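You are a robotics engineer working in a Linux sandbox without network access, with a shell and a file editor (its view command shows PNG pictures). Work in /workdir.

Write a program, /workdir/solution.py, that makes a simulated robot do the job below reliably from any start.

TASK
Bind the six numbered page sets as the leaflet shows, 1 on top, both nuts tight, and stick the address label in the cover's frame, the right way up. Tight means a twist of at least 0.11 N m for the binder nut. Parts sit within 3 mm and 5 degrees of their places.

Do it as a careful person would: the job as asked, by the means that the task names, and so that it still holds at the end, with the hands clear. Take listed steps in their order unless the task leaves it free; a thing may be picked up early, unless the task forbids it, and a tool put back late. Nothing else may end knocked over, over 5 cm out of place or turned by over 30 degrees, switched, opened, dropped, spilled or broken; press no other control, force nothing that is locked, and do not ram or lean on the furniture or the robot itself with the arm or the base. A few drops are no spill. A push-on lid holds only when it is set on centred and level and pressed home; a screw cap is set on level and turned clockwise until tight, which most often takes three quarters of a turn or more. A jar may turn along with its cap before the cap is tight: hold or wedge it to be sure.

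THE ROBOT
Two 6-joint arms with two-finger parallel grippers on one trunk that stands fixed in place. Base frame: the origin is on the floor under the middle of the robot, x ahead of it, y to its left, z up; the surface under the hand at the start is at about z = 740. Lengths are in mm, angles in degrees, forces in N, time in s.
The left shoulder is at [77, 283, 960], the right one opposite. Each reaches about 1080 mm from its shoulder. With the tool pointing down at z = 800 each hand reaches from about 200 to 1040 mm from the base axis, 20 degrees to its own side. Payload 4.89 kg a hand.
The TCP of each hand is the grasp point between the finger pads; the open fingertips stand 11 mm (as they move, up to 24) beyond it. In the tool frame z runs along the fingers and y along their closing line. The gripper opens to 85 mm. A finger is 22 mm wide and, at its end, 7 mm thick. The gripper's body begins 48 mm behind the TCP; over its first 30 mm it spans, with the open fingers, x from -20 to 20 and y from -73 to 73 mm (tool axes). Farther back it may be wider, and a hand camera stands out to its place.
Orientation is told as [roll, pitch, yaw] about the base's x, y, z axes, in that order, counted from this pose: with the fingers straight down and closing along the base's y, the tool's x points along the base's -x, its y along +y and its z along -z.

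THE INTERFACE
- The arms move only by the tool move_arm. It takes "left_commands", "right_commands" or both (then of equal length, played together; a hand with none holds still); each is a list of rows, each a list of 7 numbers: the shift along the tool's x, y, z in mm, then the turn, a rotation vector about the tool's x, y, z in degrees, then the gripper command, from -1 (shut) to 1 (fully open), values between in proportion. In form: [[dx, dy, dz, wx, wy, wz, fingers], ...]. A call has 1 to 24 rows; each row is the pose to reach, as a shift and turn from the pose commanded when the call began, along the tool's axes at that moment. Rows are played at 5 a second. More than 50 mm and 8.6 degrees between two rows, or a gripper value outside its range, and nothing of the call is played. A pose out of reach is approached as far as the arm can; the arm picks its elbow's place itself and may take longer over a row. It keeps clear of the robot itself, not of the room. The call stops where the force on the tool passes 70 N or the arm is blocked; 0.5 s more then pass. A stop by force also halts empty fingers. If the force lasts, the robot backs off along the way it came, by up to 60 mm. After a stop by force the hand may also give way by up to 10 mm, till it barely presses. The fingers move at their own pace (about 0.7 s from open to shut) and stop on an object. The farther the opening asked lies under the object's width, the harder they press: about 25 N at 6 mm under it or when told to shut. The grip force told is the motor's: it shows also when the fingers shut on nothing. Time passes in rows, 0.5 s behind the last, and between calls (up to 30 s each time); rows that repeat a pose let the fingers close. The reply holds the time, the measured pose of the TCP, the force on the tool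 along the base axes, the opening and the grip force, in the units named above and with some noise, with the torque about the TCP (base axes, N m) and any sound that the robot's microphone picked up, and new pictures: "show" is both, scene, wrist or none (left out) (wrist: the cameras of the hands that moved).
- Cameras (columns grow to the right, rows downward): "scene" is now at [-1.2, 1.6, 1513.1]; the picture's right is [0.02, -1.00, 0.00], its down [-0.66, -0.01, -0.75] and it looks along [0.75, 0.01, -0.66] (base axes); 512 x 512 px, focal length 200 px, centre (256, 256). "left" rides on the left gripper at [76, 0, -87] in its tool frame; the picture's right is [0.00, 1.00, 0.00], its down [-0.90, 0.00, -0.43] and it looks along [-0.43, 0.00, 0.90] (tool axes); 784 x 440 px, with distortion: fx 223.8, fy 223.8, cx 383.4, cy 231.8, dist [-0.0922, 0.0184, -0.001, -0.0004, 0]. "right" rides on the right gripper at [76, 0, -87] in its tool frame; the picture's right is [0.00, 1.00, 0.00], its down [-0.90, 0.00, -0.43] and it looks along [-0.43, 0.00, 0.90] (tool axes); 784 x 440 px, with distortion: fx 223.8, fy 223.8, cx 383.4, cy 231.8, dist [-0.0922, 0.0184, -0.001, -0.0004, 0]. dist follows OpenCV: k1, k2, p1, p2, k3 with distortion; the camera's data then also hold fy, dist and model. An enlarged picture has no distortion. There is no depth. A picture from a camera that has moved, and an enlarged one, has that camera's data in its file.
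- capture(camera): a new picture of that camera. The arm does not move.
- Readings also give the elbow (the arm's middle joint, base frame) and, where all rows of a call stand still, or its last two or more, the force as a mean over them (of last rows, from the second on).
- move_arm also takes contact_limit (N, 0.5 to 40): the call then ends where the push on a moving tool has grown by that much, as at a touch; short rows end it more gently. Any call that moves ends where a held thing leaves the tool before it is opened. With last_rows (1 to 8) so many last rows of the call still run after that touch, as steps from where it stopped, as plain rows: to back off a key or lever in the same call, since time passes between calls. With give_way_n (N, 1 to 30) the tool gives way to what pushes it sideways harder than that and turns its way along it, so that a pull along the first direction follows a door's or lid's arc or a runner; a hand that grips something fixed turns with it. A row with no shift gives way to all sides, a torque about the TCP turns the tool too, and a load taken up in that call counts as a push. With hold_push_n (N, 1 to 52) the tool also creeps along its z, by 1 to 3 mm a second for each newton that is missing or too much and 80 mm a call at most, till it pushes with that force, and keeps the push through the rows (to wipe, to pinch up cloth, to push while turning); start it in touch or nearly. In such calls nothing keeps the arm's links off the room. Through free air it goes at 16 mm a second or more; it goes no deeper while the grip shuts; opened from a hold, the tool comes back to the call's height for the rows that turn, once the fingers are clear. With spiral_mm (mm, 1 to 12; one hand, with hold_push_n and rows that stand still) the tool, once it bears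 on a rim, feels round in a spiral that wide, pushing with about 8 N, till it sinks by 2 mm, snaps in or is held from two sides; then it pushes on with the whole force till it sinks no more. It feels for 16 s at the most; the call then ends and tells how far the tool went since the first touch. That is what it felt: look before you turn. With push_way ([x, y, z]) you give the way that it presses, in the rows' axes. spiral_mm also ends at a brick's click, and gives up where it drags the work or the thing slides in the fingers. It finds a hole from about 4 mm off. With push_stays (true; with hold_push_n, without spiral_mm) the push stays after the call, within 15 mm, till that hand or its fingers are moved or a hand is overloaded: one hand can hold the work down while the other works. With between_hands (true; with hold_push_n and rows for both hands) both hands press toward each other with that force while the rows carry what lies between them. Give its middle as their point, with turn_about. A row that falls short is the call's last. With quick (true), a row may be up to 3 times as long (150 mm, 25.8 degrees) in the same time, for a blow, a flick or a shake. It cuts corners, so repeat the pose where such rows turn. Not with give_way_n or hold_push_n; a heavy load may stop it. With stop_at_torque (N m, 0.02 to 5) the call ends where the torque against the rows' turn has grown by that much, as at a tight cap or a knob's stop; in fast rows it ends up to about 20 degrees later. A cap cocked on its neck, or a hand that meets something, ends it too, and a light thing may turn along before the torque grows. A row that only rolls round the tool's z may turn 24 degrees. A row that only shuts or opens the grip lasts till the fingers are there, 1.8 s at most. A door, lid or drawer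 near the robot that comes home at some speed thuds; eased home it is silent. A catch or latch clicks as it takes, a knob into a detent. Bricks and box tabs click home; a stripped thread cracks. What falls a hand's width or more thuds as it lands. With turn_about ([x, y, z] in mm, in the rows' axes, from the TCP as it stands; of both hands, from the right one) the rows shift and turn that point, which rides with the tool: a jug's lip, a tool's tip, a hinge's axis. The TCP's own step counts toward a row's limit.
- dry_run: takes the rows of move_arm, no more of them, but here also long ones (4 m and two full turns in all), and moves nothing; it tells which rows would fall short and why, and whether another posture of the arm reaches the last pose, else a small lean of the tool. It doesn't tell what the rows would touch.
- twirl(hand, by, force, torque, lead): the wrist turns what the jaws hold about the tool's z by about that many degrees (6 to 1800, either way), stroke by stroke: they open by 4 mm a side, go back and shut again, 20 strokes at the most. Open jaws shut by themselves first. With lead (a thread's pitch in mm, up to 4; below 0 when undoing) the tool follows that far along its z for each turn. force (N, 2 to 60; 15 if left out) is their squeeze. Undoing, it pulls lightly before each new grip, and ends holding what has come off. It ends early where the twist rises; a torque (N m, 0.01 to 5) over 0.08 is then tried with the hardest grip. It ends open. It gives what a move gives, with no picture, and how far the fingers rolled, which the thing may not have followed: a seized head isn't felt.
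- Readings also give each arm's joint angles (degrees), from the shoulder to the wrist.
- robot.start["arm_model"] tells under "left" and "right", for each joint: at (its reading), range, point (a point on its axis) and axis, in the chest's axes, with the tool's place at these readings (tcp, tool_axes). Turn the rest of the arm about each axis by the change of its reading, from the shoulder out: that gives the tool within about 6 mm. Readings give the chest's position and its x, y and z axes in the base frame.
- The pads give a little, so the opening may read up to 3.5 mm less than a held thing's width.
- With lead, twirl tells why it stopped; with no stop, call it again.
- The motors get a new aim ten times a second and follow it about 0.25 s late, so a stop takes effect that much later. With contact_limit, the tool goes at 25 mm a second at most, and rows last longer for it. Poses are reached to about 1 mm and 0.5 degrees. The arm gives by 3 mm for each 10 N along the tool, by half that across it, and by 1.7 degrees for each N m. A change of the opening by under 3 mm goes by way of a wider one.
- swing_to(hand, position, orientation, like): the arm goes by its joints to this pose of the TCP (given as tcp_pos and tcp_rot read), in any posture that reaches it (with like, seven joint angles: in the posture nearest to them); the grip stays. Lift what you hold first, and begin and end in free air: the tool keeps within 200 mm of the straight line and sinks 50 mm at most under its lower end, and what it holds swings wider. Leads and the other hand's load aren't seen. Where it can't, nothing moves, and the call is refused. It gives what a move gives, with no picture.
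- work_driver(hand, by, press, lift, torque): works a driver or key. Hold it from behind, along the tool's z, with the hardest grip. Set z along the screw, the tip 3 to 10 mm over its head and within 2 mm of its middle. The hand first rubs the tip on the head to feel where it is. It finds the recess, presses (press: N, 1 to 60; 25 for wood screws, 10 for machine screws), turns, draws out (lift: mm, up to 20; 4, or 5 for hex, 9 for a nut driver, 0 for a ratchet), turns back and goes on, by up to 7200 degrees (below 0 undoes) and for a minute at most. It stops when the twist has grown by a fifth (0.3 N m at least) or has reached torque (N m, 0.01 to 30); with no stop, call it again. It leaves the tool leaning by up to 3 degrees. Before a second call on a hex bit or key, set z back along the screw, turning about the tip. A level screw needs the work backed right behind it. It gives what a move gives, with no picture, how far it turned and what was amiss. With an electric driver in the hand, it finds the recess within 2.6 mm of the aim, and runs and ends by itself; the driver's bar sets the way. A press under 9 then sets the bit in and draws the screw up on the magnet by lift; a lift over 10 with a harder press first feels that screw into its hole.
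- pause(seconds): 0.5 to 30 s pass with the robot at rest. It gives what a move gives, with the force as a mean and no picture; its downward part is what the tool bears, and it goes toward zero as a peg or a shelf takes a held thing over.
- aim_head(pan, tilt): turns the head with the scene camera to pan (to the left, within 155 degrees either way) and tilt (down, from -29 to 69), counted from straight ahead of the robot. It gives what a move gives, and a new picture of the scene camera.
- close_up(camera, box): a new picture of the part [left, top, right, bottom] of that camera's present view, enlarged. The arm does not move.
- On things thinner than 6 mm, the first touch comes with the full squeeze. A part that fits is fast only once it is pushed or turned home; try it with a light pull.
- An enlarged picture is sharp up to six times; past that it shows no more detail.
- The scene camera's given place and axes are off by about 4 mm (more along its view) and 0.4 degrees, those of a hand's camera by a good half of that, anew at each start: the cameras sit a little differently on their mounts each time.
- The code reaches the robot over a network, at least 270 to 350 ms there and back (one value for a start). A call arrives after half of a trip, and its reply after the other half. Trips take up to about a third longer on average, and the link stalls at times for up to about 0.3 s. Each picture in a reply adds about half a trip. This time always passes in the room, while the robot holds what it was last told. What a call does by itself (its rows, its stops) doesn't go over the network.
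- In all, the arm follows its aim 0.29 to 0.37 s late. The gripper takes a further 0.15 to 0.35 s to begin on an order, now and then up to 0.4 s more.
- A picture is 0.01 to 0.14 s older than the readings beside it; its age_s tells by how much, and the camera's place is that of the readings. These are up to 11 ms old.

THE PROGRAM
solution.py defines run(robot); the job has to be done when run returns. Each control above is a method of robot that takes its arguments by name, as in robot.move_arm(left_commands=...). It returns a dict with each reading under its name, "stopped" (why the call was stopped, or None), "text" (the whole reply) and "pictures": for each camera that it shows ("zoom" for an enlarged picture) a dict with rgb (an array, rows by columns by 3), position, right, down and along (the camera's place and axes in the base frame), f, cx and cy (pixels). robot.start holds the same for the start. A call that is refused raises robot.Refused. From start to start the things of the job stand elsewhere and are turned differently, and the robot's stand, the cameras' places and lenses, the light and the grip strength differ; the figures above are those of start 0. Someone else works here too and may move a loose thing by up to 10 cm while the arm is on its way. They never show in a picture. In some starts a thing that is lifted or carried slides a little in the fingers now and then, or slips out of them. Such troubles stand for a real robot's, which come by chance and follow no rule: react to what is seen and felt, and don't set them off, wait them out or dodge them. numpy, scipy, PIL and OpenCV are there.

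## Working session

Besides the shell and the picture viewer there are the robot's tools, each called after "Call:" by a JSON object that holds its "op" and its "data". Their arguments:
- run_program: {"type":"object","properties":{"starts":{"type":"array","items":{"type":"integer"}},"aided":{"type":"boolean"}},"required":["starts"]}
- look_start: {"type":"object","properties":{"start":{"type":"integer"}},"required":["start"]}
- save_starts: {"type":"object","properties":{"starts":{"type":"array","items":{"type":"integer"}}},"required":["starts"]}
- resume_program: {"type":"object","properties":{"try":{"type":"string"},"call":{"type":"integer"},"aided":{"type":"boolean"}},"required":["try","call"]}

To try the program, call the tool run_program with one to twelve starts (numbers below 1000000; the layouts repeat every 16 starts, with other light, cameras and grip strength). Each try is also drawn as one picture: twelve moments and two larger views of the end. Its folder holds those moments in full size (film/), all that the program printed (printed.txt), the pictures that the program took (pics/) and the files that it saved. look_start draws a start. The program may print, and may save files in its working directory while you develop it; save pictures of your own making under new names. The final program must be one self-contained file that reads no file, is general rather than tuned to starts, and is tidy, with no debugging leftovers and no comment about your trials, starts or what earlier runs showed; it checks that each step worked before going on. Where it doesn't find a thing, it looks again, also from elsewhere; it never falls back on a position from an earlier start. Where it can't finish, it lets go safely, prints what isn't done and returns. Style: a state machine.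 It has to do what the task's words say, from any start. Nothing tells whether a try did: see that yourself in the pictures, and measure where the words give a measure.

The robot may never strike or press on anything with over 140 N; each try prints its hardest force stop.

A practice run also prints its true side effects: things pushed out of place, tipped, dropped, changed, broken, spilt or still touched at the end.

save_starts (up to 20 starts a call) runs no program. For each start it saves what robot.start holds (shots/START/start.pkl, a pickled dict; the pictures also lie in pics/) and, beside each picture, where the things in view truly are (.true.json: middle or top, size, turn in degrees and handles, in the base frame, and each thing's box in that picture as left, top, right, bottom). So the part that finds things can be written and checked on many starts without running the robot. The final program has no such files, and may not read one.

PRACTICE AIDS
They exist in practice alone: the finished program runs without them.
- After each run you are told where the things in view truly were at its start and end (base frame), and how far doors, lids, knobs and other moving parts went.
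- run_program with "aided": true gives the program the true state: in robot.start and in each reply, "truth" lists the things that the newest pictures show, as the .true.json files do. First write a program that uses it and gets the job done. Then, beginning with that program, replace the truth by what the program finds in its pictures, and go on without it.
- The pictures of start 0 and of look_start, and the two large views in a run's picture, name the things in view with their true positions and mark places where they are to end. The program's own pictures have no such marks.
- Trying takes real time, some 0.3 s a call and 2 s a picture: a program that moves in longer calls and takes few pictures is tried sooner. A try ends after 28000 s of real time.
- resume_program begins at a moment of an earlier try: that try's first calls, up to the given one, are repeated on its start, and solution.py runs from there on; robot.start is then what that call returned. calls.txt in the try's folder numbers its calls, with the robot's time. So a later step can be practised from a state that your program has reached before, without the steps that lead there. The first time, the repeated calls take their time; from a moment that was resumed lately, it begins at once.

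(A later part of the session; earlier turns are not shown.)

Call:
{"op": "run_program", "data": {"starts": [149,153,159,5,12,50,25,49], "aided": true}}

```text
start 149: the program ran to its end; ended at 636 s after 342 calls; force stops 0; side effects: none; picture: runs/047_start149/film.png
truly, at the start (base frame, mm): red page set middle [755.0, 290.0, 839.0], turned -90.0 degrees; orange page set middle [857.0, 290.0, 851.0], turned -90.0 degrees; yellow page set middle [687.0, 290.0, 831.0], turned -90.0 degrees; green page set middle [823.0, 290.0, 847.0], turned -90.0 degrees; blue page set middle [721.0, 290.0, 835.0], turned -90.0 degrees; purple page set middle [789.0, 290.0, 843.0], turned -90.0 degrees; front cover middle [891.0, 290.0, 846.0], turned -90.0 degrees; address label middle [889.0, -350.0, 815.0], turned -112.0 degrees; clamp bar middle [840.0, -222.0, 744.0], turned -5.0 degrees; binder nut middle [714.0, -103.0, 746.0], turned -109.0 degrees; binder nut middle [653.0, -236.0, 746.0], turned 125.0 degrees; post binder middle [810.0, 0.0, 818.0], turned -90.0 degrees
truly, at the end (base frame, mm): red page set middle [755.0, 290.0, 839.0], turned -90.0 degrees; orange page set middle [857.0, 290.0, 851.0], turned -90.0 degrees; yellow page set middle [687.0, 290.0, 831.0], turned -90.0 degrees; green page set middle [823.0, 290.0, 847.0], turned -90.0 degrees; blue page set middle [721.0, 290.0, 835.0], turned -90.0 degrees; purple page set middle [789.0, 290.0, 843.0], turned -90.0 degrees; front cover middle [891.0, 290.0, 846.0], turned -90.0 degrees; address label middle [889.0, -350.0, 815.0], turned -112.0 degrees; clamp bar middle [840.0, -222.0, 744.0], turned -5.0 degrees; binder nut middle [714.0, -103.0, 746.0],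 turned -109.0 degrees; binder nut middle [659.0, -234.0, 746.0], turned 130.0 degrees; post binder middle [810.0, 0.0, 818.0], turned -90.0 degrees; label feeder middle [934.0, -369.0, 777.0], turned -112.0 degrees
Not done: nut, nut, label

start 153: the program ran to its end; ended at 621 s after 342 calls; force stops 0; side effects: none; picture: runs/047_start153/film.png
truly, at the start (base frame, mm): red page set middle [755.0, 290.0, 839.0], turned -90.0 degrees; orange page set middle [857.0, 290.0, 851.0], turned -90.0 degrees; yellow page set middle [687.0, 290.0, 831.0], turned -90.0 degrees; green page set middle [823.0, 290.0, 847.0], turned -90.0 degrees; blue page set middle [721.0, 290.0, 835.0], turned -90.0 degrees; purple page set middle [789.0, 290.0, 843.0], turned -90.0 degrees; front cover middle [891.0, 290.0, 846.0], turned -90.0 degrees; address label middle [874.0, -375.0, 815.0], turned -105.0 degrees; clamp bar middle [712.0, -232.0, 744.0], turned 72.0 degrees; binder nut middle [816.0, -231.0, 746.0], turned -80.0 degrees; binder nut middle [752.0, -390.0, 746.0], turned -8.0 degrees; post binder middle [810.0, 0.0, 818.0], turned -90.0 degrees
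truly, at the end (base frame, mm): red page set middle [755.0, 290.0, 839.0], turned -90.0 degrees; orange page set middle [857.0, 290.0, 851.0], turned -90.0 degrees; yellow page set middle [687.0, 290.0, 831.0], turned -90.0 degrees; green page set middle [823.0, 290.0, 847.0], turned -90.0 degrees; blue page set middle [721.0, 290.0, 835.0], turned -90.0 degrees; purple page set middle [789.0, 290.0, 843.0], turned -90.0 degrees; front cover middle [891.0, 290.0, 846.0], turned -90.0 degrees; address label middle [874.0, -375.0, 815.0], turned -105.0 degrees; clamp bar middle [712.0, -232.0, 744.0], turned 72.0 degrees; binder nut middle [816.0, -231.0, 746.0], turned -80.0 degrees; binder nut middle [752.0, -390.0, 746.0], turned -20.0 degrees; label feeder middle [921.0, -388.0, 777.0], turned -105.0 degrees; post binder middle [810.0, 0.0, 818.0], turned -90.0 degrees
Not done: nut, nut, label

start 159: the program ran to its end; ended at 629 s after 335 calls; force stops 0; side effects: none; picture: runs/047_start159/film.png
truly, at the start (base frame, mm): red page set middle [755.0, 190.0, 839.0], turned -90.0 degrees; orange page set middle [857.0, 190.0, 851.0], turned -90.0 degrees; yellow page set middle [687.0, 190.0, 831.0], turned -90.0 degrees; green page set middle [823.0, 190.0, 847.0], turned -90.0 degrees; blue page set middle [721.0, 190.0, 835.0], turned -90.0 degrees; purple page set middle [789.0, 190.0, 843.0], turned -90.0 degrees; front cover middle [891.0, 190.0, 846.0], turned -90.0 degrees; address label middle [846.0, -418.0, 815.0], turned -75.0 degrees; clamp bar middle [707.0, -574.0, 744.0], turned -107.0 degrees; binder nut middle [771.0, -440.0, 746.0], turned -177.0 degrees; binder nut middle [771.0, -379.0, 746.0], turned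 120.0 degrees; label feeder middle [894.0, -405.0, 777.0], turned -75.0 degrees; post binder middle [810.0, -100.0, 818.0], turned -90.0 degrees
truly, at the end (base frame, mm): red page set middle [755.0, 190.0, 839.0], turned -90.0 degrees; orange page set middle [857.0, 190.0, 851.0], turned -90.0 degrees; yellow page set middle [687.0, 190.0, 831.0], turned -90.0 degrees; green page set middle [823.0, 190.0, 847.0], turned -90.0 degrees; blue page set middle [721.0, 190.0, 835.0], turned -90.0 degrees; purple page set middle [789.0, 190.0, 843.0], turned -90.0 degrees; front cover middle [891.0, 190.0, 846.0], turned -90.0 degrees; address label middle [846.0, -418.0, 815.0], turned -75.0 degrees; clamp bar middle [707.0, -574.0, 744.0], turned -107.0 degrees; binder nut middle [768.0, -450.0, 746.0], turned -160.0 degrees; binder nut middle [736.0, -434.0, 746.0], turned -64.0 degrees; label feeder middle [894.0, -405.0, 777.0], turned -75.0 degrees; post binder middle [810.0, -100.0, 818.0], turned -90.0 degrees
Not done: nut, nut, label

start 5: the program ran to its end; ended at 621 s after 322 calls; force stops 0; side effects: none; picture: runs/047_start5/film.png
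truly, at the start (base frame, mm): red page set middle [755.0, 290.0, 839.0], turned -90.0 degrees; orange page set middle [857.0, 290.0, 851.0], turned -90.0 degrees; yellow page set middle [687.0, 290.0, 831.0], turned -90.0 degrees; green page set middle [823.0, 290.0, 847.0], turned -90.0 degrees; blue page set middle [721.0, 290.0, 835.0], turned -90.0 degrees; purple page set middle [789.0, 290.0, 843.0], turned -90.0 degrees; front cover middle [891.0, 290.0, 846.0], turned -90.0 degrees; address label middle [889.0, -350.0, 815.0], turned -112.0 degrees; clamp bar middle [840.0, -222.0, 744.0], turned -5.0 degrees; binder nut middle [714.0, -103.0, 746.0], turned -109.0 degrees; binder nut middle [653.0, -236.0, 746.0], turned 125.0 degrees; post binder middle [810.0, 0.0, 818.0], turned -90.0 degrees
truly, at the end (base frame, mm): red page set middle [755.0, 290.0, 839.0], turned -90.0 degrees; orange page set middle [857.0, 290.0, 851.0], turned -90.0 degrees; yellow page set middle [687.0, 290.0, 831.0], turned -90.0 degrees; green page set middle [823.0, 290.0, 847.0], turned -90.0 degrees; blue page set middle [721.0, 290.0, 835.0], turned -90.0 degrees; purple page set middle [789.0, 290.0, 843.0], turned -90.0 degrees; front cover middle [891.0, 290.0, 846.0], turned -90.0 degrees; address label middle [889.0, -350.0, 815.0], turned -112.0 degrees; clamp bar middle [840.0, -222.0, 744.0], turned -5.0 degrees; binder nut middle [664.0, -191.0, 751.0], turned 70.0 degrees; binder nut middle [660.0, -233.0, 746.0], turned 130.0 degrees; post binder middle [810.0, 0.0, 818.0], turned -90.0 degrees; label feeder middle [934.0, -369.0, 777.0], turned -112.0 degrees
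Not done: nut, nut, label

start 12: the program ran to its end; ended at 620 s after 322 calls; force stops 0; side effects: none; picture: runs/047_start12/film.png
truly, at the start (base frame, mm): red page set middle [755.0, 340.0, 839.0], turned -90.0 degrees; orange page set middle [857.0, 340.0, 851.0], turned -90.0 degrees; yellow page set middle [687.0, 340.0, 831.0], turned -90.0 degrees; green page set middle [823.0, 340.0, 847.0], turned -90.0 degrees; blue page set middle [721.0, 340.0, 835.0], turned -90.0 degrees; purple page set middle [789.0, 340.0, 843.0], turned -90.0 degrees; front cover middle [891.0, 340.0, 846.0], turned -90.0 degrees; address label middle [876.0, -253.0, 815.0], turned -89.0 degrees; clamp bar middle [752.0, -115.0, 744.0], turned 1.0 degrees; binder nut middle [832.0, -223.0, 746.0], turned 29.0 degrees; binder nut middle [715.0, -287.0, 746.0], turned 124.0 degrees; post binder middle [810.0, 50.0, 818.0], turned -90.0 degrees
truly, at the end (base frame, mm): red page set middle [755.0, 340.0, 839.0], turned -90.0 degrees; orange page set middle [857.0, 340.0, 851.0], turned -90.0 degrees; yellow page set middle [687.0, 340.0, 831.0], turned -90.0 degrees; green page set middle [823.0, 340.0, 847.0], turned -90.0 degrees; blue page set middle [721.0, 340.0, 835.0], turned -90.0 degrees; purple page set middle [789.0, 340.0, 843.0], turned -90.0 degrees; front cover middle [891.0, 340.0, 846.0], turned -90.0 degrees; address label middle [876.0, -253.0, 815.0], turned -89.0 degrees; clamp bar middle [752.0, -115.0, 744.0], turned 1.0 degrees; binder nut middle [806.0, -224.0, 746.0], turned 37.0 degrees; binder nut middle [715.0, -287.0, 746.0], turned 124.0 degrees; label feeder middle [925.0, -252.0, 777.0], turned -89.0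 degrees; post binder middle [810.0, 50.0, 818.0], turned -90.0 degrees; leaflet middle [1054.0, 141.0, 873.0], turned -90.0 degrees
Not done: nut, nut, label

start 50: the program ran to its end; ended at 634 s after 352 calls; force stops 0; side effects: none; picture: runs/047_start50/film.png
truly, at the start (base frame, mm): red page set middle [755.0, 340.0, 839.0], turned -90.0 degrees; orange page set middle [857.0, 340.0, 851.0], turned -90.0 degrees; yellow page set middle [687.0, 340.0, 831.0], turned -90.0 degrees; green page set middle [823.0, 340.0, 847.0], turned -90.0 degrees; blue page set middle [721.0, 340.0, 835.0], turned -90.0 degrees; purple page set middle [789.0, 340.0, 843.0], turned -90.0 degrees; front cover middle [891.0, 340.0, 846.0], turned -90.0 degrees; address label middle [855.0, -332.0, 815.0], turned -94.0 degrees; clamp bar middle [688.0, 8.0, 744.0], turned -98.0 degrees; binder nut middle [933.0, -111.0, 746.0], turned -97.0 degrees; binder nut middle [792.0, -148.0, 746.0], turned 69.0 degrees
truly, at the end (base frame, mm): red page set middle [755.0, 340.0, 839.0], turned -90.0 degrees; orange page set middle [857.0, 340.0, 851.0], turned -90.0 degrees; yellow page set middle [687.0, 340.0, 831.0], turned -90.0 degrees; green page set middle [823.0, 340.0, 847.0], turned -90.0 degrees; blue page set middle [721.0, 340.0, 835.0], turned -90.0 degrees; purple page set middle [789.0, 340.0, 843.0], turned -90.0 degrees; front cover middle [891.0, 340.0, 846.0], turned -90.0 degrees; address label middle [855.0, -332.0, 815.0], turned -94.0 degrees; clamp bar middle [688.0, 8.0, 744.0], turned -98.0 degrees; binder nut middle [932.0, -106.0, 751.0], turned -34.0 degrees; binder nut middle [832.0, -205.0, 746.0], turned 98.0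 degrees; label feeder middle [904.0, -336.0, 777.0], turned -94.0 degrees; post binder middle [810.0, 50.0, 818.0], turned -90.0 degrees; leaflet middle [1117.0, -16.0, 873.0], turned -80.0 degrees
Not done: nut, nut, label

start 25: the program ran to its end; ended at 620 s after 343 calls; force stops 0; side effects: none; picture: runs/047_start25/film.png
truly, at the start (base frame, mm): red page set middle [755.0, 290.0, 839.0], turned -90.0 degrees; orange page set middle [857.0, 290.0, 851.0], turned -90.0 degrees; yellow page set middle [687.0, 290.0, 831.0], turned -90.0 degrees; green page set middle [823.0, 290.0, 847.0], turned -90.0 degrees; blue page set middle [721.0, 290.0, 835.0], turned -90.0 degrees; purple page set middle [789.0, 290.0, 843.0], turned -90.0 degrees; front cover middle [891.0, 290.0, 846.0], turned -90.0 degrees; address label middle [874.0, -375.0, 815.0], turned -105.0 degrees; clamp bar middle [712.0, -232.0, 744.0], turned 72.0 degrees; binder nut middle [816.0, -231.0, 746.0], turned -80.0 degrees; binder nut middle [752.0, -391.0, 746.0], turned -8.0 degrees; post binder middle [810.0, 0.0, 818.0], turned -90.0 degrees
truly, at the end (base frame, mm): red page set middle [755.0, 290.0, 839.0], turned -90.0 degrees; orange page set middle [857.0, 290.0, 851.0], turned -90.0 degrees; yellow page set middle [687.0, 290.0, 831.0], turned -90.0 degrees; green page set middle [823.0, 290.0, 847.0], turned -90.0 degrees; blue page set middle [721.0, 290.0, 835.0], turned -90.0 degrees; purple page set middle [789.0, 290.0, 843.0], turned -90.0 degrees; front cover middle [891.0, 290.0, 846.0], turned -90.0 degrees; address label middle [874.0, -375.0, 815.0], turned -105.0 degrees; clamp bar middle [712.0, -232.0, 744.0], turned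 72.0 degrees; binder nut middle [818.0, -231.0, 746.0], turned -98.0 degrees; binder nut middle [757.0, -393.0, 746.0], turned -20.0 degrees; label feeder middle [921.0, -388.0, 777.0], turned -105.0 degrees; post binder middle [810.0, 0.0, 818.0], turned -90.0 degrees; leaflet middle [1115.0, -70.0, 873.0], turned -109.0 degrees
Not done: nut, nut, label

start 49: the program ran to its end; ended at 430 s after 214 calls; force stops 1, the hardest at 82 N; side effects: none; picture: runs/047_start49/film.png
truly, at the start (base frame, mm): red page set middle [805.0, 390.0, 839.0], turned -90.0 degrees; orange page set middle [907.0, 390.0, 851.0], turned -90.0 degrees; yellow page set middle [737.0, 390.0, 831.0], turned -90.0 degrees; green page set middle [873.0, 390.0, 847.0], turned -90.0 degrees; blue page set middle [771.0, 390.0, 835.0], turned -90.0 degrees; purple page set middle [839.0, 390.0, 843.0], turned -90.0 degrees; front cover middle [941.0, 390.0, 846.0], turned -90.0 degrees; address label middle [835.0, -320.0, 815.0], turned -69.0 degrees; binder nut middle [751.0, -171.0, 746.0], turned -49.0 degrees; binder nut middle [740.0, -16.0, 746.0], turned -126.0 degrees; post binder middle [860.0, 100.0, 818.0], turned -90.0 degrees
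truly, at the end (base frame, mm): red page set middle [805.0, 390.0, 839.0], turned -90.0 degrees; orange page set middle [907.0, 390.0, 851.0], turned -90.0 degrees; yellow page set middle [737.0, 390.0, 831.0], turned -90.0 degrees; green page set middle [873.0, 390.0, 847.0], turned -90.0 degrees; blue page set middle [771.0, 390.0, 835.0], turned -90.0 degrees; purple page set middle [839.0, 390.0, 843.0], turned -90.0 degrees; front cover middle [941.0, 390.0, 846.0], turned -90.0 degrees; address label middle [835.0, -320.0, 815.0], turned -69.0 degrees; clamp bar middle [1001.0, 57.0, 744.0], turned 109.0 degrees; binder nut middle [751.0, -171.0, 746.0], turned -49.0 degrees; binder nut middle [738.0, -69.0, 746.0], turned -134.0 degrees
pick_sheet: the left arm fell short
recover: the left arm fell short
pick_nut: stopped in row 4 (left hand): the force on the tool passed its limit at 82 N (the readings are from after the stop) (hand on the other arm); the commanded pose is now the measured one
pick_nut: the right arm fell short
Not done: nut, nut, label
```

```bash
cd /workdir; ls; ls runs | tail -20; wc -l src/*.py; cat mk.sh; cat dev/exp_grip.py
```

```text
dev
mk.sh
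pics
runs
shots
solution.py
src
start0
045_start134
045_start136
045_start139
045_start140
046_start144
046_start147
046_start148
046_start149
046_start153
046_start155
046_start158
046_start159
047_start12
047_start149
047_start153
047_start159
047_start25
047_start49
047_start5
047_start50
  251 src/a_base.py
  304 src/b_vision.py
  216 src/c_rig.py
  813 src/d_job.py
   61 src/z_dev.py
 1645 total
#!/bin/bash
# mk.sh [run_folder call]  -> dev build, optionally resuming
cd /workdir; cat src/a_base.py src/b_vision.py src/c_rig.py src/d_job.py src/z_dev.py > solution.py
if [ -n "$1" ]; then L=$(grep "^$2 " runs/$1/states.txt | tail -1 | cut -d' ' -f2-); echo "RESUME = ($2, $L)" >> solution.py; fi
python3 -c "import ast;ast.parse(open('/workdir/solution.py').read())"

def pick_sheet(self):
    rig = self.rig; K = BINDER_NUT
    if hasattr(self, 'did'): return None
    self.did = True; self.sheets_on = 7; self.bar_on = True
    next(self.labels()); self.labels = lambda: iter([level()])
    home = self.posts.at_height(TABLE).at(-150, -230, 0); n = 0; part = None; bad = 0
    while rig.now['time'] < 620 and bad < 3:
        try:
            if part is None:
                part = self.locate(K)
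                if self.nut_tilt == 90:
                    self.pick_nut(); NOTE('RIGHTING'); self.right_nut(); part = None; continue
            g = self.plan_pick(K, part)
            if not g: return None
            hand = g.hand; ways = approach(hand, g.pick); rig.opening[hand] = K.opening
            if norm(rig.pose(hand).p - g.pick.p) > 70: rig.travel(hand, ways[2])
            rig.move(hand, ways[1]); rig.touch(hand, ways[0], 6, step=10)
            w = self.take_hold(hand, K); n += 1
            if n % 2: rig.fingers(hand, w - 1.5)
            NOTE('GRIP', n % 2, w, rig.now[hand + '_finger_force'], rig.width(hand), part.p)
            p0 = part.p; part = None
            stopped = rig.play(hand, route(hand, rig.aim[hand], ways[1:], 30) + [ways[4].moved(vec(k, 0, 0)) for k in (10, 20, 10, 0)])
            if stopped or abs(rig.width(hand) - w) > 1.2:
                rig.call('pause', seconds=1.5); NOTE('SLIP', n % 2, rig.pose(hand).p, rig.width(hand), bool(stopped)); rig.look(hand, p0, 150); NOTE('LANDED')
                if not stopped and rig.width(hand) > 21: rig.lower(hand, 200, 3, step=10)
                rig.fingers(hand, K.opening); rig.withdraw(hand); continue
            rig.move(hand, ways[2], ways[0].moved(6 * Z)); rig.lower(hand, 12, 3); rig.fingers(hand, K.opening); rig.move(hand, ways[1])
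            part = level(*p0)
        except Setback as e:
            bad += 'found' in str(e); part = None; NOTE('SETBACK', str(e)); self.grasp = None; self.recover()
    return None
Job.pick_sheet = pick_sheet
```

```bash
cd /workdir; cat src/d_job.py
```

```text
# ---------------------------------------------------------------- the job

# A loose part: how it is found, its sizes, where its holes are and its shape as spheres, both along its x axis.
Kind = namedtuple("Kind", "name shape least turns thick width opening holes spheres")
CLAMP_BAR = Kind("clamp bar", BAR, 1.22, 90, BAR_THICK, BAR_WIDTH, 30.0, (-POST_ASIDE, POST_ASIDE),
                 [(a, 0, 5, 9) for a in range(-66, 67, 22)])
BINDER_NUT = Kind("nut", NUT, 1.05, 0, NUT_THICK, NUT_WIDTH, 38.0, (0,), [(0, 0, 7, 10)])
ROLL_TILTS = range(36, -55, -15)    # the hand's tilts as it rolls a nut by a quarter turn
FINGER_MARKS = {"under one finger": -1, "under the other finger": 1}    # where a pinch met an unseen thing

# A way to hold a part: the hand, its pose counted from the part, where it takes the part,
# and the heading at which it sets it on the binder.
Grasp = namedtuple("Grasp", "hand grip pick heading")


def nearer_hand(point):
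    return min((RIGHT, LEFT), key=lambda hand: norm(point - SHOULDER[hand]))


def spheres_at(pose, kind):
    return np.array([(*pose.at(*sphere[:3]), sphere[3]) for sphere in kind.spheres])


def approach(hand, pose):
    """The corridor along the fingers."""
    return corridor(hand, pose, -pose.R[:, 2])


class Job:
    """The state machine. Each state does one step, checks it and returns the next state."""

    def __init__(self, robot):
        self.rig = Rig(robot)
        self.posts = None           # midway between the posts' tips, x away from the robot
        self.rack = self.slots = None
        self.print = None           # the shape of the label's print
        self.frame = None           # the frame on the cover
        self.grasp = None           # how the part in hand is held
        self.nut_tilt = 0           # of the nut last seen: 0 if upright, 90 on its rim, 180 if overturned
        self.calibrated = False
        self.sheets_on = 0
        self.bar_on = False
        self.turned = {}            # how far the nut on each side's post has been turned
        self.loose = []             # the sides whose nuts are to be tightened, in turn
        self.label_laid = self.label_on = False

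    def run(self):
        state, setbacks = self.survey, Counter()
        while state:
            try:
                state = state()
            except Setback as setback:
                print(f"{state.__name__}: {setback}")
                step = tuple(self.undone())
                setbacks[step] += 1
                if state == self.finish:
                    break
                state = self.recover if setbacks[step] < 4 else self.finish
        undone = self.undone()
        print("Not done: " + ", ".join(undone) if undone else "The binder is bound and labelled.")

    def undone(self):
        steps = [sheet.name for sheet in SHEETS[self.sheets_on:]] + ["clamp bar"] * (not self.bar_on)
        steps += ["nut"] * (2 - len(self.turned)) + ["tightening"] * bool(self.loose)
        return steps + ["label"] * (not self.label_on)

    def next_step(self):
        if not self.calibrated:
            return self.survey
        if self.sheets_on < len(SHEETS):
            return self.thread_sheet if self.grasp else self.pick_sheet
        if not self.bar_on:
            return self.set_bar if self.grasp else self.pick_bar
        if self.loose:
            return self.turn_nut
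        if len(self.turned) < 2:
            return self.pick_nut if not self.grasp else self.right_nut if self.nut_tilt else self.set_nut
        if not self.label_laid:
            return self.lay_label if self.grasp else self.peel_label
        return self.finish if self.label_on else self.press_label

    def recover(self):
        """Take stock of what is in hand, draw empty hands back and go on from there."""
        rig = self.rig
        rig.call("pause", seconds=1.0)
        if self.grasp and len(self.turned) < 2 and rig.width(self.grasp.hand) < 0.9:
            print("The part has slipped out of the fingers.")
            self.grasp = None
        for hand in (LEFT, RIGHT):
            if not (self.grasp and self.grasp.hand == hand):
                rig.withdraw(hand)
            elif rig.pose(hand).p[2] > COVER_TOP:
                rig.move(hand, within_reach(hand, rig.aim[hand].moved(25 * Z)), step=5)
        return self.next_step()

    def finish(self):
        """Set down whatever is still in hand, and put both hands out of the way."""
        rig = self.rig
        if self.grasp:
            rig.lower(self.grasp.hand, rig.pose(self.grasp.hand).p[2] - TABLE, 4, step=5)
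        for hand in (LEFT, RIGHT):
            rig.withdraw(hand)
        rig.park(LEFT, RIGHT)
        return None

    # ------------------------------------------------------------ finding things

    def overviews(self):
        """Groups of pictures of the table, with the point each one shows: from the head, then from the hands."""
        rig = self.rig
        rig.park(LEFT, RIGHT)
        points = [vec(860, y, 770) for y in (-500, -150, 200, 500)]
        yield [(rig.look("scene", point, 330), point) for point in points]
        middle = self.posts.p[1] if self.posts else 0.0
        for x, aside in ((980, -30), (900, -330), (700, -150), (900, 300), (700, 200), (780, -560)):
            point = vec(x, middle + aside, TABLE)
            hand = nearer_hand(point)
            if rig.visit(hand, point, -150, 400, 24):
                yield [(rig.look(hand, point, 260), point)]

    def candidates(self, shape, height, angles, least):
        """Places on the table that look like a shape, the likeliest of each group of pictures first."""
        for group in self.overviews():
            hits = [hit for picture, point in group
                    for hit in find(picture, shape, level(*point[:2], height), (290, 250), angles, 3)]
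            for hit in sorted(hits, key=lambda hit: -hit.score)[:4]:
                if hit.score > least:
                    NOTE("candidate", hit.score, hit.pose.p, hit.pose.yaw)
                    yield hit.pose

    def survey(self):
        rig = self.rig
        for hand in (LEFT, RIGHT):
            rig.move(hand, within_reach(hand, rig.aim[hand].at_height(1160)), rig.home(hand))
        rig.aim_head(0, 42)
        binder = next(self.candidates(BINDER, BACK_COVER, span(15, 1), 0.5), None)
        if not binder:
            raise Setback("the binder is not in sight")
        self.set_posts(binder.at_height(POST_RIM) @ level(POST_BEHIND))
        behind = (binder @ level(220)).at_height(TABLE)
        leaflet = find(rig.look("scene", behind.p, 420), LEAFLET, behind, (120, 220), span(30, 3))[0]
        if leaflet.score > 0.5:
            rig.obstacles["leaflet"] = Box(leaflet.pose @ Pose(vec(60, 0, 128), turn(Y, 20)), vec(15, 215, 145))
        for side in (1, -1):
            around = binder @ level(-100, 310 * side)
            rack = find_rack(rig.look("scene", around.at(100, 0, 80), 300), around, (130, 170))
            if rack:
                self.set_rack(*rack)
                return self.calibrate
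        raise Setback("the rack's tabs are not in sight")

    def set_posts(self, posts):
        self.posts = posts
        self.rig.obstacles.update(cradle=block(posts, 29, -90, 122, 808),
                                  stack=block(posts, 14, -154, 107, COVER_TOP + 1, 795),
                                  posts=block(posts, 12, -12, 54, 843))

    def set_rack(self, rack, slots):
        self.rack, self.slots = rack, slots
        full = self.sheets_on < len(SHEETS)
        self.rig.obstacles["rack"] = block(rack, 230, -30, 108 if full else 75, 936 if full else 815)

    def calibrate(self):
        """Learn how each hand's camera sits, and with it the exact places of the posts and the rack."""
        rig = self.rig
        from_head = self.posts.p
        self.calibrate_camera(LEFT)
        rig.head_shift = rig.head_shift + self.posts.p - from_head
        self.set_rack(self.rack.moved(self.posts.p - from_head), self.slots)
        middle = self.rack.at_height(915).at(3 * SLOT_PITCH, 0, 0)
        rig.travel(LEFT, Pose(middle + self.rack.R @ vec(-170, 0, 165), tool_axes(self.rack.yaw, 10, 0)))
        rack = find_rack(rig.look(LEFT, middle, 130), self.rack, (45, 45))
        if not rack or rack[1] != self.slots:
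            raise Setback("the head and the hand read the tabs differently")
        self.set_rack(*rack)
        self.calibrate_camera(RIGHT)
        self.calibrated = True
        return self.pick_sheet

    def calibrate_camera(self, hand):
        """Look at the posts from several sides, until three views agree."""
        rig = self.rig
        rig.mount[hand] = level()
        sightings = []
        for view in ((90, 165, 15), (-90, 165, 15), WATCHING, (-60, 190, 21), (60, 190, 21), (130, 220, 27)):
            if not rig.visit(hand, self.posts.p, *view):
                continue
            picture = rig.look(hand, self.posts.p, 55 if sightings else 70)
            tips = find_post_tips(picture, self.posts, 16 if sightings else 25)
            if not tips:
                continue
            self.set_posts(pair_pose(*tips, Z))
            for earlier in itertools.combinations(sightings, 2):
                fit = fit_mount([*earlier, (picture.camera, tips)], self.posts)
                if fit:
                    rig.mount[hand] = fit[0]
                    self.set_posts(fit[1])
                    return
            sightings.append((picture.camera, tips))
        raise Setback("the posts are not in sight")

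    def follow_posts(self, picture):
        """The binder has some play in its cradle, so the posts are measured anew for each part."""
        tips = find_post_tips(picture, self.posts, 6)
        NOTE("posts", tips and pair_pose(*tips, Z).p - self.posts.p, tips and norm(tips[1] - tips[0]))
        if tips and abs(norm(tips[1] - tips[0]) - 2 * POST_ASIDE) < 1.5:
            self.set_posts(pair_pose(*tips, Z))

    # ------------------------------------------------------------ page sets and cover

    def over_posts(self, height, behind=0.0):
        """A sheet's pose with its holes at a height over the posts and its held edge raised."""
        return self.posts.at_height(height) @ Pose(behind * X, turn(Y, 13))

    def watch_posts(self):
        """Have the right hand look down on the posts."""
        rig = self.rig
        view = rig.viewpoint(RIGHT, self.posts.p, *WATCHING)
        if norm(view.p - rig.pose(RIGHT).p) > 25:
            rig.travel(RIGHT, view)

    def pick_sheet(self):
        rig = self.rig
        self.watch_posts()
        slot = self.slots[self.sheets_on]
        top = (self.rack @ level(slot * SLOT_PITCH - 2)).at_height(FIRST_SLOT_TOP + slot * SLOT_RISE)
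        standing = top @ Pose((HOLE_INSET - SHEET_DEPTH) * Z, turn(Y, 90))

        def lifted(shift, lean):
            foot = standing.at(HOLE_INSET, 0, 0) + top.R @ shift
            return Pose(foot, top.R @ turn(Y, 90 - lean)) @ level(-HOLE_INSET)

        for aslant in (0, 10, 20, 30):
            axes = turn(X, -aslant) @ tool_axes(0, 0, 90)
            pick = top @ Pose(-18.5 * Z - FINGERTIP * axes[:, 2], axes)
            if reachable(LEFT, lifted(20 * Z, 1.5) @ standing.inverse() @ pick, 8):
                break
        hovers = [top @ Pose(shift, turn(Y, -lean)) @ top.inverse() @ pick
                  for shift, lean in ((vec(-30, 0, 95), 18), (vec(0, 0, 42), 6))]
        rig.opening[LEFT] = 18.0
        rig.travel(LEFT, within_reach(LEFT, hovers[0]))
        rig.move(LEFT, hovers[1])
        if rig.touch(LEFT, pick, 8, step=15) is not None:
            raise Setback("the fingers met something over the rack")
        if not 0.9 < rig.fingers(LEFT, 0) < 4.5:
            raise Setback("no sheet is between the fingers")
        self.grasp = Grasp(LEFT, standing.inverse() @ rig.pose(LEFT), pick, self.posts.yaw)
        ways = [lifted(vec(*shift), lean) for shift, lean in (
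            ((0, 0, 20), 1.5), ((0, 0, 44), 4), ((6, 0, 80), 10), ((5, 0, 125), 25), ((0, 0, 185), 45))]
        ways += [self.posts.at_height(height) @ Pose(vec(x, y, 0), turn(Y, slope))
                 for x, y, height, slope in ((-175, 200, 970, 25), (-175, 60, 950, 14), (-130, 0, 875, 13))]
        ways.append(self.over_posts(857, -34))
        rig.move(LEFT, *[within_reach(LEFT, way @ self.grasp.grip) for way in ways])
        return self.thread_sheet

    def measure_sheet(self):
        """Hold the sheet just short of the posts, and see where both are. Returns the grip."""
        rig = self.rig
        hover = self.over_posts(855, -34) @ self.grasp.grip
        if norm(hover.p - rig.pose(LEFT).p) > 8:
            rig.move(LEFT, rig.aim[LEFT].at_height(hover.p[2]), hover, step=10)
        face = rig.pose(LEFT) @ self.grasp.grip.inverse() @ level(z=SHEET_THICK / 2)
        picture = rig.look(RIGHT, (face.p + self.posts.p) / 2, 65)
        self.follow_posts(picture)
        holes = find_holes(picture, face @ level(4), 16, 10, range(-3, 22, 3))
        if not holes:
            raise Setback("the sheet's holes are not in sight")
        NOTE("holes", holes.p - face.p, holes.yaw - face.yaw)
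        self.grasp = self.grasp._replace(grip=(holes @ level(z=-SHEET_THICK / 2)).inverse() @ rig.pose(LEFT))
        return self.grasp.grip

    def thread_sheet(self):
        rig = self.rig
        self.watch_posts()
        for offset in ((0, 0), (0, 0), (-1.3, 0), (1.3, 0), (0, 1.3), (0, -1.3)):
            grip = self.measure_sheet()
            rig.move(LEFT, self.over_posts(846, -22) @ grip, self.over_posts(844, -12) @ grip)
            rig.settle(LEFT, self.over_posts(840.5) @ level(*offset) @ grip, grip.inverse().p)
            free = rig.torque(LEFT, rig.pose(LEFT).p)
            rig.shift(LEFT, -14 * Z, step=3, rest=2)
            if abs((rig.torque(LEFT, rig.pose(LEFT).p) - free) @ self.posts.R[:, 1]) < 0.15:
                break
        else:
            raise Setback("the holes do not go over the posts")
        low = self.over_posts(BACK_COVER + self.sheets_on * SHEET_THICK + 2.5)
        rig.shift(LEFT, (low.p[2] - 826.5) * Z, step=4)
        rig.fingers(LEFT, 10)
        self.grasp = None
        clear = low @ level(-50) @ grip
        rig.move(LEFT, clear, step=10)
        raised = self.posts.R @ turn(Y, 15) @ self.posts.R.T @ clear.R
        rig.move(LEFT, Pose(clear.p + self.posts.R @ vec(-90, 60, 100), raised))
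        return self.check_sheet

    def check_sheet(self):
        sheet = SHEETS[self.sheets_on]
        height = BACK_COVER + (self.sheets_on + 1) * SHEET_THICK
        place = (self.posts @ level(HOLE_INSET - SHEET_DEPTH / 2)).at_height(height)
        picture = self.rig.look(RIGHT, place.p, 125)
        hit = find(picture, lying(sheet), place, 15, span(6, 1))[0]
        NOTE("sheet", sheet.name, hit.score, hit.pose.p - place.p, hit.pose.yaw - place.yaw)
        if hit.score < 0.35 or norm(hit.pose.p - place.p) > 5:
            raise Setback(f"{sheet.name} does not lie in its place")
< truncated lines 304-527 >
...and", face.inverse().at(*holes.p), holes.yaw - face.yaw)
        self.grasp = self.grasp._replace(grip=(holes @ level(z=-BAR_THICK, yaw=90)).inverse() @ rig.pose(hand))
        seat = self.seat(CLAMP_BAR, self.posts.yaw + 90 * np.sign(math.sin(math.radians(heading - self.posts.yaw))))
        self.set_on(CLAMP_BAR, seat, POST_TOP - COVER_TOP - 1.5)
        top = seat.moved(BAR_THICK * Z)
        picture = rig.look(hand, top.p, 75)
        hit = find(picture, BAR_ON_COVER, top, 10, span(4, 1))[0]
        NOTE("bar on", hit.score, hit.pose.p - top.p, hit.pose.yaw - top.yaw)
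        if hit.score < 0.5 or norm(hit.pose.p - top.p) > 6:
            raise Setback("the bar does not lie on the cover")
        self.follow_posts(picture)
        self.bar_on = True
        return self.pick_nut

    # ------------------------------------------------------------ nuts

    def pick_nut(self):
        self.pick_part(BINDER_NUT)
        return self.next_step()

    def plan_rolls(self):
        """Where to put down the nut in hand, and the hand and the heading with which it can be rolled over there."""
        rig = self.rig
        carrier, grip, pick, _ = self.grasp

        def feasible(hand, poses):
            return all(self.can_reach(hand, pose) for pose in poses) and rig.room(poses, BINDER_NUT.opening) > 12

        for aside, ahead in itertools.product(sorted(span(400, 80), key=abs), (-130, -170, -210)):
            point = self.posts.at_height(TABLE).at(ahead, aside, 0)
            for hand, heading in itertools.product((RIGHT, LEFT), range(0, 360, 15)):
                place = level(*point, heading + 180 if self.nut_tilt == 90 else (pick @ grip.inverse()).yaw)
                if (feasible(hand, [rolling(point + up * Z, heading, tilt) for up in (10, 70) for tilt in ROLL_TILTS])
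                        and feasible(carrier, corridor(carrier, place @ grip))):
                    if find(rig.look("scene", point, 200), NUT, place.moved(9 * Z), 50)[0].score < BINDER_NUT.least:
                        return place, hand, heading
                    break
        raise Setback("there is no room to turn the nut over")

    def right_nut(self):
        """Put a nut that is not upright down in the open, and roll it onto its collar, a quarter turn at a time."""
        rig = self.rig
        carrier, grip = self.grasp[:2]
        rig.park(carrier)
        place, hand, heading = self.plan_rolls()
        NOTE("rolls", place.p, place.yaw, hand, heading)
        ways = corridor(carrier, place @ grip)
        rig.travel(carrier, ways[3], spheres_at(grip.inverse(), BINDER_NUT))
        rig.move(carrier, ways[2], ways[1])
        self.put_down(carrier)
        rig.move(carrier, *ways[1:4])
        rig.park(other(hand))
        rig.opening[hand] = BINDER_NUT.opening
        rig.travel(hand, rolling(place.p + 70 * Z, heading, ROLL_TILTS[0]))
        for back, height in ((3, 14.5),) if self.nut_tilt == 90 else ((0, 10), (6.5, 14.5)):
            point = level(*place.p, heading).at(-back, 0, height)
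            rig.move(hand, rolling(point + 14 * Z, heading, ROLL_TILTS[0]))
            rig.touch(hand, rolling(point, heading, ROLL_TILTS[0]), 5)
            self.take_hold(hand, BINDER_NUT)
            rig.move(hand, *[rolling(point + 30 * Z, heading, tilt) for tilt in ROLL_TILTS])
            self.put_down(hand)
            rig.move(hand, *[rolling(point + 60 * Z, heading, tilt) for tilt in ROLL_TILTS[::-1]])
        return self.pick_nut

    def put_down(self, hand):
        """Lower the nut in a hand until it meets the table, and let go."""
        self.rig.lower(hand, 40, 3)
        self.rig.fingers(hand, BINDER_NUT.opening)
        self.grasp = None

    def gauge_nut(self):
        """Touch the cover with the nut, to learn how deep it sits in the fingers. Returns the grip."""
        rig = self.rig
        hand, grip, _, heading = self.grasp
        ways = corridor(hand, self.seat(BINDER_NUT, heading).at_height(COVER_TOP).moved(-45 * X) @ grip)
        rig.travel(hand, ways[3], spheres_at(grip.inverse(), BINDER_NUT))
        rig.move(hand, ways[2], ways[1], ways[0].moved(10 * Z))
        if rig.lower(hand, 18, 3, step=2) is None:
            raise Setback("the nut does not meet the cover")
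        NOTE("gauge", rig.pose(hand).p[2] - ways[0].p[2])
        grip = grip.moved((rig.pose(hand).p[2] - ways[0].p[2]) * Z)
        rig.move(hand, ways[0].moved(34 * Z))
        return grip

    def set_nut(self):
        rig = self.rig
        hand, _, _, heading = self.grasp
        grip = self.gauge_nut()
        rig.move(hand, (self.seat(BINDER_NUT, heading) @ grip).moved(20 * Z))
        top = rig.pose(hand) @ grip.inverse() @ level(z=NUT_THICK)
        hole = find(rig.look(hand, top.p, 25), NUT_HOLE, top, 8)[0]
        NOTE("nut in hand", hole.score, top.inverse().at(*hole.pose.p))
        if hole.score < 0.3:
            raise Setback("the nut's hole is not in sight")
        self.grasp = self.grasp._replace(grip=grip.moved(-top.inverse().at(*hole.pose.p)))
        self.set_on(BINDER_NUT, self.seat(BINDER_NUT, heading), POST_TOP - NUT_START)
        self.follow_nut(hand, NUT_START)
        side = self.side()
        self.loose = [side, -side, side] if self.turned else [side]     # tightening one nut eases the other
        self.turned[side] = 0.0
        return self.turn_nut

    def follow_nut(self, hand, height):
        """See that the nut sits on its post at this height, and where the post now is."""
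        top = self.seat(BINDER_NUT, 0).at_height(height + NUT_THICK)
        hole = find(self.rig.look(hand, top.p, 25), NUT_HOLE, top, 6)[0]
        NOTE("nut on post", hole.score, hole.pose.p - top.p)
        if hole.score < 0.3:
            raise Setback("the nut is not on its post")
        self.set_posts(self.posts.moved(hole.pose.p - top.p))

    def plan_strokes(self, post):
        """The hand, its grip and the headings between which it turns the nut, whole eighths of a turn apart."""
        hands = sorted((RIGHT, LEFT), key=lambda hand: norm(self.rig.pose(hand).p - post))
        for tilt, hand in itertools.product((0, 8, 14, 20, 26, 32), hands):
            middle, grip = outward(hand, post), pinch(tilt, 0)
            for half in (112.5, 90, 67.5):
                poses = [level(*post[:2], NUT_START, middle + aside) @ grip for aside in span(half, 15)]
                if (all(reachable(hand, pose, 8) for pose in poses)
                        and self.rig.room([pose.moved(20 * Z) for pose in poses], BINDER_NUT.opening) > 8):
                    return hand, grip, middle + half, middle - half
        raise Setback("no hand can turn the nut")

    def turn_nut(self):
        """Turn a nut briskly while it runs free, then in small steps with the twist measured."""
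        rig, side = self.rig, self.side()
        post, seated = self.seat(BINDER_NUT, 0).p, COVER_TOP + BAR_THICK
        hand, grip, first, last = self.plan_strokes(post)

        def holding(heading, ahead=0.0):
            sunk = THREAD_PITCH * (self.turned[side] + ahead) / 360
            return level(*post[:2], max(seated, NUT_START - sunk), heading) @ grip

        def screw(start, end, **options):
            """Returns the heading reached."""
            rows = route(hand, rig.aim[hand], [holding(angle, start - angle) for angle in stages(start, end, 8)])
            if rig.play(hand, rows + rows[-1:] * 2, **options):
                middle = (start + end) / 2
                end = middle + (level(yaw=-middle) @ rig.pose(hand) @ grip.inverse()).yaw
            self.turned[side] += start - end
            return end

        rig.park(other(hand))
        rig.opening[hand] = BINDER_NUT.opening
        ways = corridor(hand, holding(first))
        rig.travel(hand, ways[2])
        rig.move(hand, ways[1])
        rig.move(hand, ways[0], step=8, rest=3)
        heading, narrowest, greatest = first, self.take_hold(hand, BINDER_NUT), 0.0
        easy_steps = 0 if self.turned[side] else 3
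        for _ in range(70):
            if heading <= last:
                rig.fingers(hand, BINDER_NUT.opening)
                rig.follow(hand, [holding(angle) for angle in stages(last, first, 22) + [first] * 3], quick=True)
                heading, narrowest = first, self.take_hold(hand, BINDER_NUT)
            if easy_steps >= 3:
                heading = screw(heading, last, stop_at_torque=0.09)
                easy_steps = 0 if rig.now["stopped"] else 3
                continue
            heading = screw(heading, max(last, heading - 5))
            twist = rig.twist(hand, post)
            NOTE("creep", side, self.turned[side], twist)
            greatest, narrowest = max(greatest, twist), min(narrowest, rig.width(hand))
            riding_over_corners = rig.width(hand) > narrowest + 1.2
            if greatest >= (TIGHT if riding_over_corners else WELL_TIGHT):
                break
            easy_steps = easy_steps + 1 if abs(twist) < TIGHT / 2 and not riding_over_corners else 0
        else:
            raise Setback("the nut does not get tight")
        rig.fingers(hand, BINDER_NUT.opening)
        rig.move(hand, *corridor(hand, rig.aim[hand])[1:3])
        self.follow_nut(hand, seated)
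        self.loose.pop(0)
        return self.next_step()

    # ------------------------------------------------------------ label

    def fingertips(self, *point):
        """The left hand's pose with its shut fingertips at a point over the frame."""
        for tilt in range(12, 45, 3):
            axes = tool_axes(outward(LEFT, self.frame.p), tilt, -90)
            if reachable(LEFT, Pose(self.frame.at(30, -42, 20) - FINGERTIP * axes[:, 2], axes), 8):
                break
        return pressing(self.frame.at(*point), axes)

    def watch_frame(self):
        """Have the left hand look down on the cover, and measure the frame. Returns the picture."""
        rig = self.rig
        guess = (self.posts @ level(-FRAME_AHEAD)).at_height(COVER_TOP)
        rig.opening[LEFT] = 85.0
        rig.travel(LEFT, rig.viewpoint(LEFT, guess.p, -150, 215, 18))
        picture = rig.look(LEFT, guess.p, 70)
        frame = find(picture, FRAME, guess, 10, span(4, 0.5))[0]
        NOTE("frame", frame.score, frame.pose.p - guess.p, frame.pose.yaw - guess.yaw)
        if frame.score < 0.4:
            raise Setback("the frame is not in sight")
        self.frame = frame.pose
        return picture

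    def locate_label(self):
        """Search for the label, make sure of it with a close look and learn its print."""
        rig = self.rig
        for guess in self.labels():
            if rig.visit(RIGHT, guess.p, 90, 210, 15):
                rough = find(rig.look(RIGHT, guess.p, 130), LABEL, guess, 110, span(45, 3))[0]
                picture = rig.look(RIGHT, rough.pose.p, 70)
                exact = find(picture, LABEL_EDGES, rough.pose, 8, span(5, 0.5))[0]
                NOTE("label", rough.score, exact.score, exact.pose.p, exact.pose.yaw)
                if rough.score > 0.55 and exact.score > 0.35:
                    self.set_feeder(exact.pose)
                    self.print = printed(picture, exact.pose)
                    return exact.pose
        raise Setback("the label is not to be found")

    def peel_label(self):
        rig = self.rig
        label, grip = self.locate_label(), label_grip(67)
        rig.opening[RIGHT] = 24.0
        rig.travel(RIGHT, label @ level(-70, 0, 90) @ grip)
        rig.move(RIGHT, label @ level(-55, 0, 45) @ grip)
        again = find(rig.look(RIGHT, label.p, 60), self.print, label, 10, span(4, 1))[0]
        NOTE("label again", again.score, again.pose.p - label.p, again.pose.yaw - label.yaw)
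        if again.score < 0.45 or norm(again.pose.p - label.p) > 7:
            raise Setback("the feeder has been moved")
        rig.move(RIGHT, label @ level(-45) @ grip)
        if rig.touch(RIGHT, label @ grip, 5, step=5) is not None:
            raise Setback("the fingers met something at the feeder")
        rig.fingers(RIGHT, 0)
        self.grasp = Grasp(RIGHT, label_grip(72), label @ grip, self.posts.yaw)
        peeling = [label @ Pose(vec(0, -10, rise), turn(X, -roll)) @ level(0, 10) @ grip
                   for roll, rise in ((4, 0), (8, 0), (12, 0), (14, 2), (14, 5), (14, 10), (12, 20), (0, 70))]
        rig.move(RIGHT, *peeling, step=5)
        return self.lay_label

    def lay_label(self):
        """Lay the label's free end in the frame, pin it with the other hand and draw the fingers out."""
        rig = self.rig
        self.watch_frame()
        frame, grip = self.frame, self.grasp.grip
        wanted = frame @ level(0, 0.6, 1.5)
        aim = wanted @ level(z=8.5)
        rig.move(RIGHT, aim @ level(-70, -60, 60) @ grip, aim @ level(z=36) @ grip)
        for _ in range(5):
            rig.move(RIGHT, aim @ grip, step=6)
            label = find(rig.look(LEFT, frame.p, 70), self.print, wanted, 22, span(15, 0.5))[0]
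            NOTE("print", label.score, frame.inverse().at(*label.pose.p), label.pose.yaw - frame.yaw)
            if label.score < 0.45:
                self.grasp = None
                raise Setback("the label is not in the fingers")
            if norm(label.pose.p - wanted.p) < 1.0 and abs(label.pose.yaw - wanted.yaw) < 1.6:
                break
            aim = wanted @ label.pose.inverse() @ aim
        rig.opening[LEFT] = 0.0
        rig.move(LEFT, within_reach(LEFT, self.fingertips(6, 35, 70)), self.fingertips(6, 20, 16))
        if rig.lower(LEFT, 22, 3) is None:
            raise Setback("the fingertips do not meet the label")
        rig.play(LEFT, [rig.aim[LEFT]] * 8, hold_push_n=20, push_stays=True)
        rig.fingers(RIGHT, 5)
        self.grasp, self.label_laid = None, True
        rig.shift(RIGHT, frame.R @ vec(-11, -26, 0), step=1.2)
        rig.move(RIGHT, rig.aim[RIGHT] @ level(z=-50), (rig.aim[RIGHT] @ level(z=-100)).moved(vec(0, -100, 60)))
        return self.press_label

    def press_label(self):
        rig = self.rig
        rig.opening[LEFT] = 0.0
        for aside in (20, 0, -20, -39, 39):
            rig.shift(LEFT, 14 * Z)
            rig.move(LEFT, *[self.fingertips(-24, aside, z) for z in (9, 2)], step=15)
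            rig.wipe(LEFT, [self.fingertips(27, aside, 0)], 6)
        rig.move(LEFT, rig.aim[LEFT].moved(15 * Z), within_reach(LEFT, self.fingertips(0, 35, 70)))
        return self.inspect

    def inspect(self):
        picture = self.watch_frame()
        label = find(picture, self.print, self.frame.moved(0.3 * Z), 10, span(8, 0.5))[0]
        NOTE("end", label.score, self.frame.inverse().at(*label.pose.p), label.pose.yaw - self.frame.yaw)
        if label.score < 0.45:
            raise Setback("the label does not lie flat in the frame")
        self.label_on = norm(label.pose.p - self.frame.p) < 3 and abs(label.pose.yaw - self.frame.yaw) < 5
        if not self.label_on:
            print("The label is stuck off the frame's middle.")
        return self.finish


def run(robot):
    Job(robot).run()
```

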